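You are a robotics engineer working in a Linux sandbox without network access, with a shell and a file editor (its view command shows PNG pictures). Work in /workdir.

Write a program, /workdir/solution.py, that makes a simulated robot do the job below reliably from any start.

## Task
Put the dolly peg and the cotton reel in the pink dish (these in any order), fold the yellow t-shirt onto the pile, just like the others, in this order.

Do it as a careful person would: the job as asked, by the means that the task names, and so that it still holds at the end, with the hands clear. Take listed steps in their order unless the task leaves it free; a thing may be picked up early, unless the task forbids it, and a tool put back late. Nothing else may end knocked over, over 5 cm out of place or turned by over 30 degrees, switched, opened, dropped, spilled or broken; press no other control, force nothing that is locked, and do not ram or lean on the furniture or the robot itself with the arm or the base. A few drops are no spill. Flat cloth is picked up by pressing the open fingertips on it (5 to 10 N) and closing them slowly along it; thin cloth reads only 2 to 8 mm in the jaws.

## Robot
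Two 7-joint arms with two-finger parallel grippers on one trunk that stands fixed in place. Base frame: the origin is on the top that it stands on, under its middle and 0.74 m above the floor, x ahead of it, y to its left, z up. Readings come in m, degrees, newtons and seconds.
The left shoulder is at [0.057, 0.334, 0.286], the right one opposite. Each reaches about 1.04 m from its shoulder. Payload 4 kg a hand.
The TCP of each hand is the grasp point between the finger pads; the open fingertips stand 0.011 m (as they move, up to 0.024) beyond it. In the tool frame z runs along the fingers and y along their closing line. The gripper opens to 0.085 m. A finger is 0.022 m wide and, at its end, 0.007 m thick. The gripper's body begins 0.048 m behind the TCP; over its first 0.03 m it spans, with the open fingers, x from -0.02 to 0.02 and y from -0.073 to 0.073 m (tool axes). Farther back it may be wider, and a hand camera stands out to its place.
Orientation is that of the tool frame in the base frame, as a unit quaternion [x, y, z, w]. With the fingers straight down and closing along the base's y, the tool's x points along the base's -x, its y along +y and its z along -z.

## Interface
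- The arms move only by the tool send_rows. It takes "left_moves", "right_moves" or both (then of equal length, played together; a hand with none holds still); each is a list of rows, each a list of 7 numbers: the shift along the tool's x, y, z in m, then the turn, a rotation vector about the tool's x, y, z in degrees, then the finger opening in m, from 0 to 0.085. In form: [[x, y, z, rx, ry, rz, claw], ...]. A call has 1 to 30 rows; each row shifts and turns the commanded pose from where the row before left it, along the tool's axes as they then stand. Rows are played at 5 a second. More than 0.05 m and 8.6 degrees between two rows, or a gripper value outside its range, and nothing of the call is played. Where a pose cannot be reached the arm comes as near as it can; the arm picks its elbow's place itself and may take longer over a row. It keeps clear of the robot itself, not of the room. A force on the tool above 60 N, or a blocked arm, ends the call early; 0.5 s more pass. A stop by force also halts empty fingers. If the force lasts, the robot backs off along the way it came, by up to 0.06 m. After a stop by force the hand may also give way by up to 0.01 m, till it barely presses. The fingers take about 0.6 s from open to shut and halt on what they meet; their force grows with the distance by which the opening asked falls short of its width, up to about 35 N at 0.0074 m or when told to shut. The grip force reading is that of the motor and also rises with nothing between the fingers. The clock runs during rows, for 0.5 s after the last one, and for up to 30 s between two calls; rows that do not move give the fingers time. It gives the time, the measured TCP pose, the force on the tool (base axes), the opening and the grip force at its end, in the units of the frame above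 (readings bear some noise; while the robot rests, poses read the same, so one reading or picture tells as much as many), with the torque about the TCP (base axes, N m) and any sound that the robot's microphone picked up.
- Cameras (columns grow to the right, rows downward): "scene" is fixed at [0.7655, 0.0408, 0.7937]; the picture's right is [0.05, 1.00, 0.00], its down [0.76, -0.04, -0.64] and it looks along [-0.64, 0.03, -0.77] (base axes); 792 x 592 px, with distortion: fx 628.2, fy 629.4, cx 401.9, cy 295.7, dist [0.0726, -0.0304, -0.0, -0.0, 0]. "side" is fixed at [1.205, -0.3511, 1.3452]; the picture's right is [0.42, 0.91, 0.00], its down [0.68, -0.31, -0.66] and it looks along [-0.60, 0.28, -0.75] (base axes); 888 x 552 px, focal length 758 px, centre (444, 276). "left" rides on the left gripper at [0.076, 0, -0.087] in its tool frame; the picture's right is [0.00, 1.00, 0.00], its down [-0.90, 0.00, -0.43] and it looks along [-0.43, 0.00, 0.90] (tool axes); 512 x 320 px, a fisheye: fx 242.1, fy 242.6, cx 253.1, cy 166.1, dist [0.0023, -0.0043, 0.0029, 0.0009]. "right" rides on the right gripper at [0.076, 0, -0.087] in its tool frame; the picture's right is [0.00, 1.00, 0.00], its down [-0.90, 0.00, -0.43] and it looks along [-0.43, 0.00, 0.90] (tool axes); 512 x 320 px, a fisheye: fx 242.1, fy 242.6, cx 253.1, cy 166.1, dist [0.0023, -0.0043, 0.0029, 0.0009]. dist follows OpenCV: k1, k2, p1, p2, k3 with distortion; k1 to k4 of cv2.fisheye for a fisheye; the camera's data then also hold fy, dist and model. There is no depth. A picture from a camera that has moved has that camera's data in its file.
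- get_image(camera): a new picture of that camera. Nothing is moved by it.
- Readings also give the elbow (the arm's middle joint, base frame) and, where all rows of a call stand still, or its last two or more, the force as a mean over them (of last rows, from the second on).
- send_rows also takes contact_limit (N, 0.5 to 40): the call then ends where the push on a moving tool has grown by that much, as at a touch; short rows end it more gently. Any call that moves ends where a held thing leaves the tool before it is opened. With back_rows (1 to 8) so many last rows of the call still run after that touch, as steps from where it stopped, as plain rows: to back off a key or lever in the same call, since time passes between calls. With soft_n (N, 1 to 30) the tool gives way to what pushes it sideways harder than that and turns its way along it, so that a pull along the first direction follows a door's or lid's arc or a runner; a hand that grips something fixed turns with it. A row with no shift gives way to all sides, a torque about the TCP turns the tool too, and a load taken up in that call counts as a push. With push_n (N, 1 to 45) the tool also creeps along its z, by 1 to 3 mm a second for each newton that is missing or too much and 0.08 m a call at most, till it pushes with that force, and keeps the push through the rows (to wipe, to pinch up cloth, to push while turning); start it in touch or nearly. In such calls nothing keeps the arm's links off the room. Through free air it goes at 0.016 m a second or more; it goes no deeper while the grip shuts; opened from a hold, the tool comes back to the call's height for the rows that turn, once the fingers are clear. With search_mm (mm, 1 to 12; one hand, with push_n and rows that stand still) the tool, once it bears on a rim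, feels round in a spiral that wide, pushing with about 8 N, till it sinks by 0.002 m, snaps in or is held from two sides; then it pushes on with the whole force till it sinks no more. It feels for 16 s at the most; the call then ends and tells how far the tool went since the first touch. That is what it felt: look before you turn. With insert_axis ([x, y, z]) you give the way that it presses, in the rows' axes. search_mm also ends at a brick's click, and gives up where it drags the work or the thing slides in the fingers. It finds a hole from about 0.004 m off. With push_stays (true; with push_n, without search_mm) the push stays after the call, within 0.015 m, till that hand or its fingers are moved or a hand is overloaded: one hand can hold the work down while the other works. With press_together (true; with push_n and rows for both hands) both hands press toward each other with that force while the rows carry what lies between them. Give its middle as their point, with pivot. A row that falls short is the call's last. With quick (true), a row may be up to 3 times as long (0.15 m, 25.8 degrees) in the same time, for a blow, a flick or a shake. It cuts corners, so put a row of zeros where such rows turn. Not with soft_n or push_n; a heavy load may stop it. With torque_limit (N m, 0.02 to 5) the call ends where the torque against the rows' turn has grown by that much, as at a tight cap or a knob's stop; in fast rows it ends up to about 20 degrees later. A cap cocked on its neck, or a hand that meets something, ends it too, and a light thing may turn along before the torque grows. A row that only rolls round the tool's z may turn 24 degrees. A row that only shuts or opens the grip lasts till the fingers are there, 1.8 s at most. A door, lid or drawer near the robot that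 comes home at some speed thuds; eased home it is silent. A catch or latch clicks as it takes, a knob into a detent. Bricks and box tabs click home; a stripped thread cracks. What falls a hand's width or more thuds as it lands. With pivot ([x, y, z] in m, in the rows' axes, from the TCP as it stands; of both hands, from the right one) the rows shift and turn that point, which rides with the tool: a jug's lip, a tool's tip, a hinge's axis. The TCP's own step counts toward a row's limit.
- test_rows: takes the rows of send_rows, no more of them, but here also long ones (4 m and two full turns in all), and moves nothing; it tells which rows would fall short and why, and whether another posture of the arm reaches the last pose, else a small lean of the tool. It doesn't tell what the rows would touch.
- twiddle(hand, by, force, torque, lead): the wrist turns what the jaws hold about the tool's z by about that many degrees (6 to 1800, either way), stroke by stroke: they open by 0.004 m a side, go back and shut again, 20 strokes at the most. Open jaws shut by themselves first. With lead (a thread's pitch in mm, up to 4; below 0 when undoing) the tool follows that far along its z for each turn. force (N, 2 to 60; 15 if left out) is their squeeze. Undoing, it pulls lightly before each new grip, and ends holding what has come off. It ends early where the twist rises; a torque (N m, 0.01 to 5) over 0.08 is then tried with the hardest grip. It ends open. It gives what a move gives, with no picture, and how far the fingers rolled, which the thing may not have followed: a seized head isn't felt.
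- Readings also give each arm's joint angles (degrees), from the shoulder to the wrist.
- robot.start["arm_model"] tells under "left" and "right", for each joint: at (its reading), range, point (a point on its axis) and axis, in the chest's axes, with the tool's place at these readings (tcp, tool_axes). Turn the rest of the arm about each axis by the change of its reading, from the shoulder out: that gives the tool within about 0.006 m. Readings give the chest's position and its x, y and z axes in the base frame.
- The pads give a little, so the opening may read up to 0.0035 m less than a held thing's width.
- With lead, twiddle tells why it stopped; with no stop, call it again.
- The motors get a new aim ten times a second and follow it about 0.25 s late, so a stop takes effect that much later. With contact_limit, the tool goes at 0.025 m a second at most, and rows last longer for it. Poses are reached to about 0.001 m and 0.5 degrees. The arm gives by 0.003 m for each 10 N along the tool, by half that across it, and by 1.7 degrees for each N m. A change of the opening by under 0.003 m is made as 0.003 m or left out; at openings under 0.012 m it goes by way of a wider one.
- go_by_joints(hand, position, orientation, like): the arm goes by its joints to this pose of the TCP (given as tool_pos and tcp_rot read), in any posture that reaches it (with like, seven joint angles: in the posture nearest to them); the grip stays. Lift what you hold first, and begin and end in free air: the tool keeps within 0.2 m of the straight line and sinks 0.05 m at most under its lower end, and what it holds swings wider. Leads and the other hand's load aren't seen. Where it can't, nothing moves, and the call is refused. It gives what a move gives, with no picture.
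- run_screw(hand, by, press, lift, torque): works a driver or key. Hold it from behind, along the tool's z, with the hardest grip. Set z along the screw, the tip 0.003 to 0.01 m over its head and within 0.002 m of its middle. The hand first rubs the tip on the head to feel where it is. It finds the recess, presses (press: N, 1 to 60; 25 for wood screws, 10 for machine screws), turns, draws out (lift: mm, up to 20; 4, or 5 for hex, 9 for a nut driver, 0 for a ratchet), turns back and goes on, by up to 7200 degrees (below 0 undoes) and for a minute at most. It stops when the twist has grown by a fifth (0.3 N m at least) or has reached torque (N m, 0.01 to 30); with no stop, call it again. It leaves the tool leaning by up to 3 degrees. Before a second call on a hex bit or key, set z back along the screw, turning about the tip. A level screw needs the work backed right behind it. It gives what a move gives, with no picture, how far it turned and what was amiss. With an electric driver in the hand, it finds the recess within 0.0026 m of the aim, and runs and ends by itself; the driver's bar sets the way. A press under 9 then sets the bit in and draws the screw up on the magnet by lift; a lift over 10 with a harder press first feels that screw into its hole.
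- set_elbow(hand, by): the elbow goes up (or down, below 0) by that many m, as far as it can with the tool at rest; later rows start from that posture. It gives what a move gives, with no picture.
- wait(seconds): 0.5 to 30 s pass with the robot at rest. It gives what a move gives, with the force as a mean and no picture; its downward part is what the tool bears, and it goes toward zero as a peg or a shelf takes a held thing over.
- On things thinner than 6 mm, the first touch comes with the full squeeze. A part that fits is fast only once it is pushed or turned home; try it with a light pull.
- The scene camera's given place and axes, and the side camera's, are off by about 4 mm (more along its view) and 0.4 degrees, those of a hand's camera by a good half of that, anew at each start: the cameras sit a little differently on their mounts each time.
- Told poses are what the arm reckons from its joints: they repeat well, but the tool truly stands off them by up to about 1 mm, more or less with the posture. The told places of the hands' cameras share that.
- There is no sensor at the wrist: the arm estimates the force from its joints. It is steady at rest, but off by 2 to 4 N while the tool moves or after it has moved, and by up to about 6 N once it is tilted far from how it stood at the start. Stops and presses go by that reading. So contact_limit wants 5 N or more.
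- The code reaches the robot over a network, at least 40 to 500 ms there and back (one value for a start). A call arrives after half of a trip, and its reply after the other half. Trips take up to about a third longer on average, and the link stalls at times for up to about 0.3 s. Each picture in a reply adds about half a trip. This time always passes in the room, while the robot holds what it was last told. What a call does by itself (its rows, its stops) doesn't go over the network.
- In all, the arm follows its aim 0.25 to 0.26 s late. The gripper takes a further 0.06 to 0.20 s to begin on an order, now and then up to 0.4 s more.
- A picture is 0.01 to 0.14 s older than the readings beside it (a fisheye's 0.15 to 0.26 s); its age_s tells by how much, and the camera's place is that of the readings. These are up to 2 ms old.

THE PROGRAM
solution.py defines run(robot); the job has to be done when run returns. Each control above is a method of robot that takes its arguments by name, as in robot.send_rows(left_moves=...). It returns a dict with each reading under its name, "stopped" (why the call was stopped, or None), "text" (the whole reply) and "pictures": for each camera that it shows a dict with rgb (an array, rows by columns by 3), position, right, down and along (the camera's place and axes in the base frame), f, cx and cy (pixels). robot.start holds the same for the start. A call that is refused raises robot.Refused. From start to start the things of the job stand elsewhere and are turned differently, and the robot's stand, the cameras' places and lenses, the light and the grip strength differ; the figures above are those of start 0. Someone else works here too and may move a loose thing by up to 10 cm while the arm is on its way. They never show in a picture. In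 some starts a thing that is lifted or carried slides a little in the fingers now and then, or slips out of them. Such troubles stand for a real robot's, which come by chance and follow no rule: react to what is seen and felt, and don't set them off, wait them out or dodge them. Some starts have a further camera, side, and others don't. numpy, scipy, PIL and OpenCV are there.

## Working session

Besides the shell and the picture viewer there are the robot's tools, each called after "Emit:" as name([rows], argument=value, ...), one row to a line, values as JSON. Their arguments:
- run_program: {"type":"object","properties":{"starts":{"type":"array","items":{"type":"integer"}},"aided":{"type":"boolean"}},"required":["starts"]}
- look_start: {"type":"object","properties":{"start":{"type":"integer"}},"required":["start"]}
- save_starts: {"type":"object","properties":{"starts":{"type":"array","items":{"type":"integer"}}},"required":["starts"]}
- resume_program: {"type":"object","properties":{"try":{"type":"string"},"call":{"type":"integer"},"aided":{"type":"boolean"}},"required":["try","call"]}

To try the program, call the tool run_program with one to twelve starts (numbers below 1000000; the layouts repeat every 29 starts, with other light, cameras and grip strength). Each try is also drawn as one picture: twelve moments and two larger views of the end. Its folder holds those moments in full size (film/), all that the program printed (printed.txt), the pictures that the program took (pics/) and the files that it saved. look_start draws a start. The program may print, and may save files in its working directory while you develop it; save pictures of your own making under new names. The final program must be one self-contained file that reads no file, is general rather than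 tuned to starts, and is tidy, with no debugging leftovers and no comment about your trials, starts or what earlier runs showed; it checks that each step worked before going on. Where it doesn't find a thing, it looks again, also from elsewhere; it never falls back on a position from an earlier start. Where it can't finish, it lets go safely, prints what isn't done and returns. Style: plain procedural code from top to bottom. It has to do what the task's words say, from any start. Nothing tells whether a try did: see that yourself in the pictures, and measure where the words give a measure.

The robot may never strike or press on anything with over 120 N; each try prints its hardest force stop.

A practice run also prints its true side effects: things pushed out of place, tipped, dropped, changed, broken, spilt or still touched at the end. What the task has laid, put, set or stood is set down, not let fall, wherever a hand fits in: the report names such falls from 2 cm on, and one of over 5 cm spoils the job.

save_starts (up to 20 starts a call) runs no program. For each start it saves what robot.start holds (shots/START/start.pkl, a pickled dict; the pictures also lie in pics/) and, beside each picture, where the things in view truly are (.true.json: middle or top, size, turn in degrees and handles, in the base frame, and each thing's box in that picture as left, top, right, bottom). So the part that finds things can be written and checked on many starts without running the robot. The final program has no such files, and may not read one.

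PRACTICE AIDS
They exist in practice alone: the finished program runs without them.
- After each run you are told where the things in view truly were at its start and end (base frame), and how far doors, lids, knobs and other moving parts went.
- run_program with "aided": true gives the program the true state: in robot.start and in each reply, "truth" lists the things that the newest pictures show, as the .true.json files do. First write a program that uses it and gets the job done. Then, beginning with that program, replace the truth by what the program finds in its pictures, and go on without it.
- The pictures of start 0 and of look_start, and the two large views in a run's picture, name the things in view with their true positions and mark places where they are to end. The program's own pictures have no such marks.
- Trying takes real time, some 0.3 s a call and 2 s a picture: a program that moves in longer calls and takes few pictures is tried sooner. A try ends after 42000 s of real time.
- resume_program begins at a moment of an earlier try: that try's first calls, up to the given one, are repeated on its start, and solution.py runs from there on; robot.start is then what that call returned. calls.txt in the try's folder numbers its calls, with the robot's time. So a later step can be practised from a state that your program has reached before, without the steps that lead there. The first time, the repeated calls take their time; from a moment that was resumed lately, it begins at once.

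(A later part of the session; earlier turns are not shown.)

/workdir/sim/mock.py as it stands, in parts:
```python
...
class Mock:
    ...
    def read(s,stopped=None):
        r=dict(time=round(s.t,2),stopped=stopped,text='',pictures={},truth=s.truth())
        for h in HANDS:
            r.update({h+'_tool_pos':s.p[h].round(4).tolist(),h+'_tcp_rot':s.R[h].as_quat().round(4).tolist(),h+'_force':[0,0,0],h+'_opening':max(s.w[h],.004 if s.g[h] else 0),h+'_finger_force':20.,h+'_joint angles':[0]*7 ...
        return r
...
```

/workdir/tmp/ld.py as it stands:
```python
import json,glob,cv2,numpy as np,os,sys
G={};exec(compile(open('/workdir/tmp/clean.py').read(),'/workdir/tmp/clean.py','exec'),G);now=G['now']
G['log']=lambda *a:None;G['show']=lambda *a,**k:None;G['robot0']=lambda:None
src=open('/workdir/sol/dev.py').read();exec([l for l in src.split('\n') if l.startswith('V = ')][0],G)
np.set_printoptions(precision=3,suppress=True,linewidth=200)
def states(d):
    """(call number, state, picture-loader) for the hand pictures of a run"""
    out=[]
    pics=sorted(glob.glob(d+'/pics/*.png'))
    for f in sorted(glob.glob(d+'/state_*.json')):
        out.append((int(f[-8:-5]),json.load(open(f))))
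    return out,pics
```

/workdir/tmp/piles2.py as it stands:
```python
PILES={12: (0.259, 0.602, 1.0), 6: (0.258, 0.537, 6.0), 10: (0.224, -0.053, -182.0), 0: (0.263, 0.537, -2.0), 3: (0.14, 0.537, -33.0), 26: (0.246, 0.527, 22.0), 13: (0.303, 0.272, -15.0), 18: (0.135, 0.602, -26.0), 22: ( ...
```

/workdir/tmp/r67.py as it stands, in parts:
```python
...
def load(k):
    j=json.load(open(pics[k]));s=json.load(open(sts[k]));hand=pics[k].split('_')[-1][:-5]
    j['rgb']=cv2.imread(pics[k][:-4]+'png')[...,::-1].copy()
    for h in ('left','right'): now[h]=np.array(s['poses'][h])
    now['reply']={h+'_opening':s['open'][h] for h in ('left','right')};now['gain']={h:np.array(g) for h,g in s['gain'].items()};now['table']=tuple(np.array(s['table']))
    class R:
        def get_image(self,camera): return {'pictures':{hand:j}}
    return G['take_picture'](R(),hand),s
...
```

```bash
cd /workdir; cat tmp/end21.py; ls runs | grep 021; ls runs/021_start1005 runs/021_start1005/film; cat runs/021_start1005/printed.txt | tail -20; for f in runs/021_start1005/*.json runs/021_start1005/*.txt; do echo == $f; head -c 600 $f; done
```

```text
from ld import *
from piles2 import *
import re
B=sys.argv[1];tiles=[]
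for d in sorted(glob.glob(f'/workdir/runs/{B}_start*')):
    n=int(d.split('start')[1]);x,y,a=PILES[n%29]
    pics=sorted((p for p in glob.glob(d+'/pics/*.json') if p.endswith(('left.json','right.json'))),key=lambda p:int(os.path.basename(p).split('_')[0]))
    best=None
    for p in pics[-6:]:
        j=json.load(open(p));dist=np.linalg.norm(np.array(j['position'][:2])-[x,y])
        if dist<0.2: best=(p,j)
    if best is None: best=(pics[-1],json.load(open(pics[-1])))
    p,j=best;j['rgb']=cv2.imread(p[:-4]+'png')[...,::-1].copy();j['hidden']=np.zeros(j['rgb'].shape[:2],'u1');now['table']=(np.full(2,-9),np.full(2,9))
    fr=(np.array([x,y]),np.radians(a))
    # view in the pile's own frame
    u=np.arange(-.16,.16,.0008);U,W=np.meshgrid(u,u);xy=G['place'](fr,np.stack([U,W],-1));c,r,_=G['pixels_of'](j,np.dstack([xy,np.full(U.shape,.054)]).astype('f4'))
    im=cv2.remap(j['rgb'],c,r,cv2.INTER_CUBIC)[:400,:400]
    hsv=cv2.cvtColor(im,cv2.COLOR_RGB2HSV);im=im[...,::-1].copy()
    for sz,col in (((.176,.217),(255,255,255)),((.226,.267),(0,0,255))):
        cv2.polylines(im,[((G['rectangle'](sz)+.16)/.0008).astype('i4')],True,col,1)
    cv2.putText(im,f'{n} {os.path.basename(p)[:-5]}',(4,16),0,.55,(255,0,0),2);tiles.append(im)
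while len(tiles)%4: tiles.append(tiles[0]*0)
cv2.imwrite('o.png',np.vstack([np.hstack(tiles[i:i+4]) for i in range(0,len(tiles),4)]))
021_start1000
021_start1005
021_start1010
021_start1015
021_start1020
021_start1025
021_start1030
021_start1035
021_start1040
021_start1045
021_start1050
021_start1055
runs/021_start1005:
calls.txt
film
film.png
pics
printed.txt
solution.py

runs/021_start1005/film:
00_0s.png
01_29s.png
02_47s.png
03_70s.png
04_90s.png
05_115s.png
06_136s.png
07_174s.png
08_209s.png
09_266s.png
10_314s.png
11_383s.png
Done.
== runs/021_start1005/*.json
== runs/021_start1005/calls.txt
1 8.3 s go_by_joints
2 16.8 s go_by_joints
3 18.2 s send_rows
4 18.5 s get_image
5 18.8 s get_image
6 21.5 s send_rows
7 21.7 s get_image
8 22.0 s get_image
9 24.9 s send_rows
10 28.8 s send_rows
11 29.0 s get_image
12 31.8 s send_rows
13 32.2 s get_image
14 33.8 s send_rows
15 34.0 s get_image
16 35.4 s send_rows
17 35.6 s get_image
18 38.9 s send_rows
19 40.4 s send_rows
20 42.4 s send_rows
21 44.4 s send_rows
22 44.6 s get_image
23 47.3 s send_rows
24 48.6 s send_rows
25 50.4 s send_rows
26 53.0 s send_rows
27 56.1 s send_rows
28 56.3 s get_image
29 58.2 s send_rows
30 58.4 s get_image
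31 6== runs/021_start1005/printed.txt
Done.head: cannot open 'runs/021_start1005/*.json' for reading: No such file or directory
```

```bash
cd /workdir/tmp; cat > meas21.py <<'E'
from ld import *
from piles2 import *
for d in sorted(glob.glob('/workdir/runs/021_start*')):
    n=int(d.split('start')[1]);x,y,a=PILES[n%29]
    pics=sorted((p for p in glob.glob(d+'/pics/*.json') if p.endswith(('left.json','right.json'))),key=lambda p:int(os.path.basename(p).split('_')[0]))
    best=None
    for p in pics[-6:]:
        j=json.load(open(p))
        if np.linalg.norm(np.array(j['position'][:2])-[x,y])<0.2: best=(p,j)
    if best is None: print(n,'no picture over the pile');continue
    p,j=best;rgb=cv2.imread(p[:-4]+'png')[...,::-1].copy();j['rgb']=rgb
    fr=(np.array([x,y]),np.radians(a));u=np.arange(-.22,.22,.001);U,W=np.meshgrid(u,u);xy=G['place'](fr,np.stack([U,W],-1))
    out=[]
    for h in (.045,.054):
        c,r,seen=G['pixels_of'](j,np.dstack([xy,np.full(U.shape,h)]).astype('f4'))
        hsv=cv2.cvtColor(cv2.remap(rgb,c,r,cv2.INTER_LINEAR),cv2.COLOR_RGB2HSV)
        m=((hsv[...,0]>=17)&(hsv[...,0]<=36)&(hsv[...,1]>120)&(hsv[...,2]>50)&seen).astype('u1')
        m=cv2.morphologyEx(m,cv2.MORPH_OPEN,np.ones((3,3)))
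        k,l,s,_=cv2.connectedComponentsWithStats(m);m=l==1+np.argmax(s[1:,4])
        uu,ww=U[m],W[m]
        ext=np.array([-uu.min()-.088,uu.max()-.088,-ww.min()-.1085,ww.max()-.1085])*100
        rows=[(U[i][m[i]].min(),U[i][m[i]].max()) for i in range(len(u)) if m[i].sum()>60]
        cols=[(W[:,i][m[:,i]].min(),W[:,i][m[:,i]].max()) for i in range(len(u)) if m[:,i].sum()>60]
        mr,mc=np.median(rows,0),np.median(cols,0)
        med=np.array([-mr[0]-.088,mr[1]-.088,-mc[0]-.1085,mc[1]-.1085])*100
        out.append(f'h={h}: outermost {np.round(ext,1)} median edge {np.round(med,1)} size diff {np.round([med[0]+med[1],med[2]+med[3]],1)}')
    print(n,os.path.basename(p));print('   '+'\n   '.join(out))
E
python meas21.py; python end21.py 021; cd ..; python -c "import ast;ast.parse(open('solution.py').read());print('parses')"; grep -n "open(\|truth\|imwrite\|pickle" solution.py | head
```

```text
1000 no picture over the pile
1005 200_left.json
   h=0.045: outermost [ 1.3  1.4 -1.4  1.2] median edge [ 0.3  1.2 -2.4  1.2] size diff [ 1.5 -1.2]
   h=0.054: outermost [ 1.   1.2 -1.9  1.1] median edge [-0.   1.  -2.8  1.1] size diff [ 1.  -1.7]
1010 385_left.json
   h=0.045: outermost [ 2.1  1.  -1.7  1.6] median edge [ 1.5  0.7 -3.   1.6] size diff [ 2.2 -1.4]
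   h=0.054: outermost [ 1.8  0.8 -2.2  1.6] median edge [ 1.2  0.5 -3.4  1.5] size diff [ 1.7 -1.9]
1015 523_left.json
   h=0.045: outermost [ 4.3  0.  -3.6  4.5] median edge [ 2.6 -1.2 -3.8  1. ] size diff [ 1.4 -2.8]
   h=0.054: outermost [ 4.  -0.3 -4.   4.3] median edge [ 2.4 -1.4 -4.2  0.9] size diff [ 1.  -3.3]
1020 354_left.json
   h=0.045: outermost [ 1.   1.6 -2.   2.6] median edge [ 0.6  1.  -3.1  2.1] size diff [ 1.6 -1. ]
   h=0.054: outermost [ 0.9  1.3 -2.5  2.5] median edge [ 0.4  0.7 -3.5  1.9] size diff [ 1.1 -1.6]
1025 261_right.json
   h=0.045: outermost [0.1 1.1 0.3 1. ] median edge [-0.3  0.9 -1.3  0.7] size diff [ 0.6 -0.6]
   h=0.054: outermost [-0.1  0.8  0.1  0.7] median edge [-0.5  0.6 -1.5  0.4] size diff [ 0.1 -1.1]
1030 240_left.json
   h=0.045: outermost [ 1.2  1.3 -1.2  0.7] median edge [ 1.   1.  -1.5 -0. ] size diff [ 2.  -1.5]
   h=0.054: outermost [ 0.9  1.1 -1.5  0.5] median edge [ 0.8  0.7 -1.8 -0.2] size diff [ 1.5 -2. ]
1035 512_left.json
   h=0.045: outermost [ 1.5  1.6 -0.4  0.4] median edge [ 1.3  0.3 -0.7 -0.1] size diff [ 1.6 -0.8]
   h=0.054: outermost [ 1.2  1.3 -0.7  0.2] median edge [ 1.1  0.1 -1.  -0.3] size diff [ 1.2 -1.3]
1040 582_left.json
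   h=0.045: outermost [2.9 0.6 0.8 0.4] median edge [ 2.  -0.3 -0.6 -0.8] size diff [ 1.7 -1.4]
   h=0.054: outermost [2.6 0.3 0.3 0.3] median edge [ 1.8 -0.6 -1.  -0.8] size diff [ 1.2 -1.8]
1045 233_left.json
   h=0.045: outermost [-0.1  2.8  0.5 -0. ] median edge [-0.8  2.  -1.7 -0.8] size diff [ 1.2 -2.5]
   h=0.054: outermost [-0.3  2.5  0.1 -0.2] median edge [-0.9  1.7 -2.  -1. ] size diff [ 0.8 -3. ]
1050 196_left.json
   h=0.045: outermost [ 1.1  2.  -1.4  1.4] median edge [-0.   1.7 -1.8  0.8] size diff [ 1.7 -1. ]
   h=0.054: outermost [ 0.8  1.7 -1.9  1.3] median edge [-0.2  1.4 -2.3  0.7] size diff [ 1.2 -1.6]
1055 470_left.json
   h=0.045: outermost [ 3.1  0.7 -0.8  1. ] median edge [ 2.3  0.  -1.6  0.6] size diff [ 2.3 -1. ]
   h=0.054: outermost [ 2.8  0.5 -0.9  0.6] median edge [ 2.  -0.2 -1.8  0.3] size diff [ 1.8 -1.5]
parses
```

View /workdir/tmp/o.png

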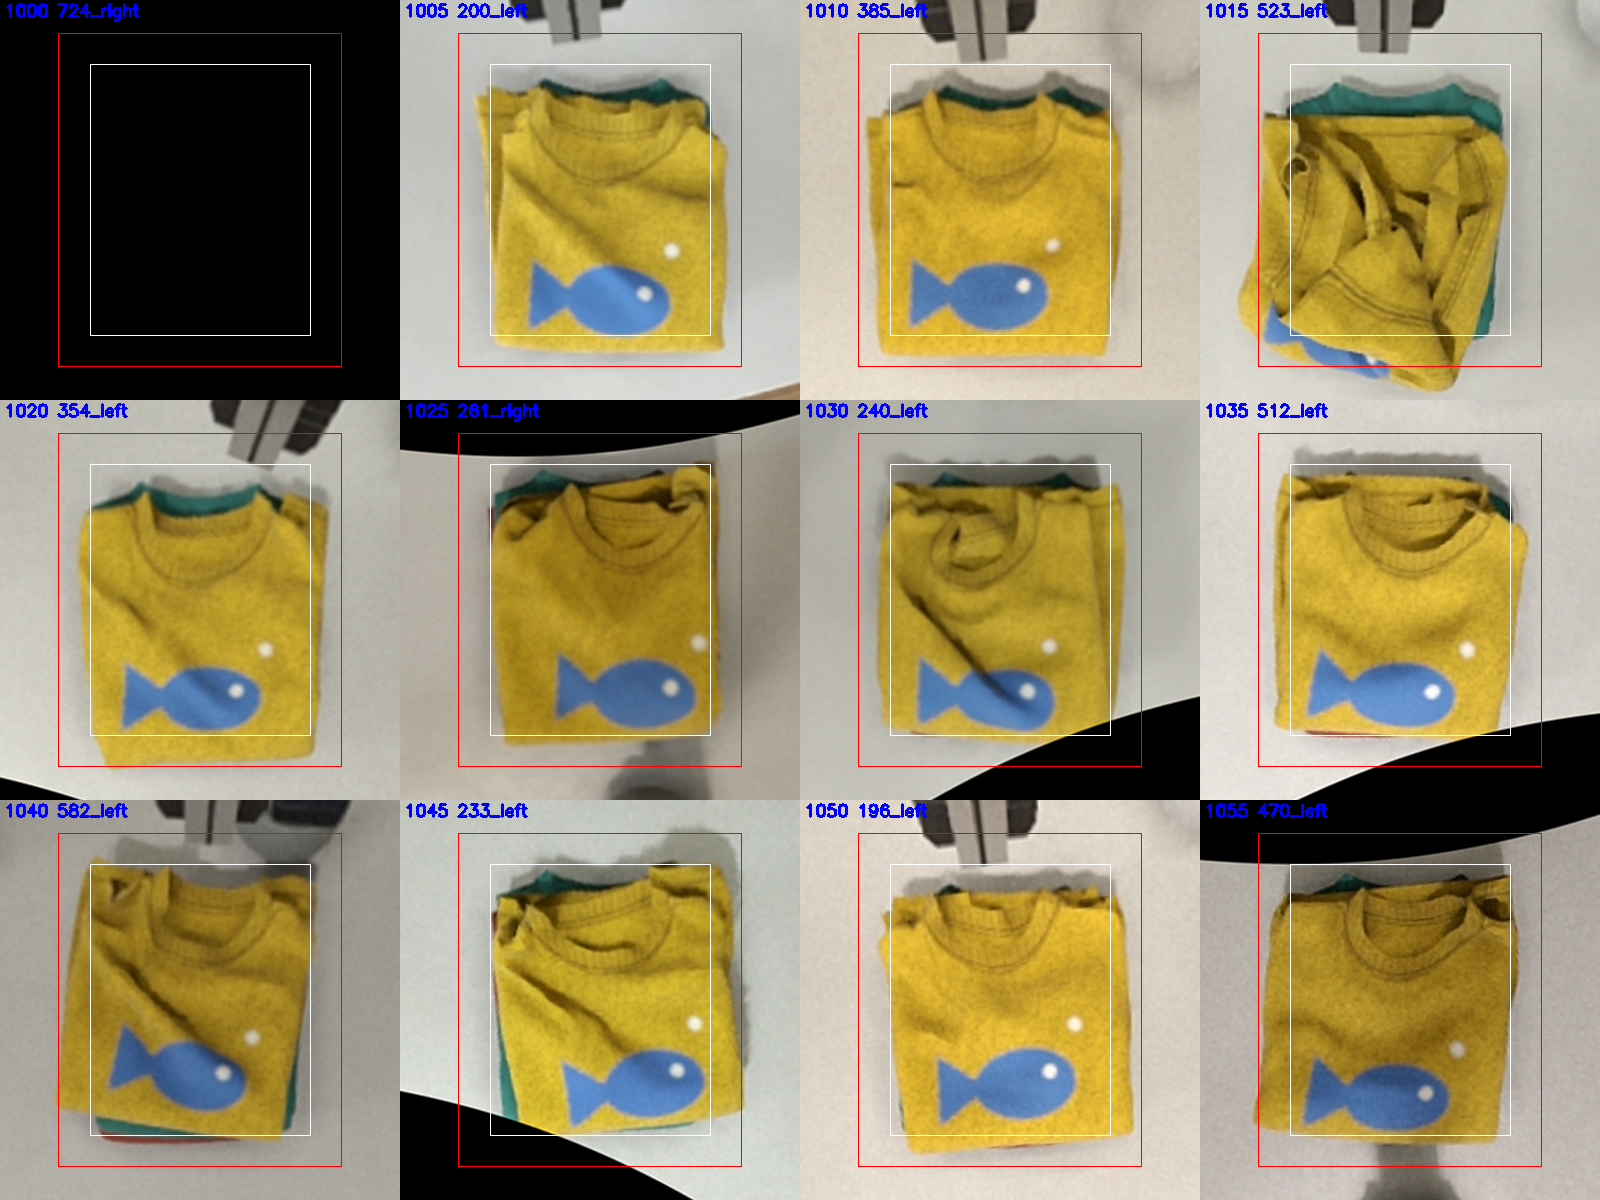

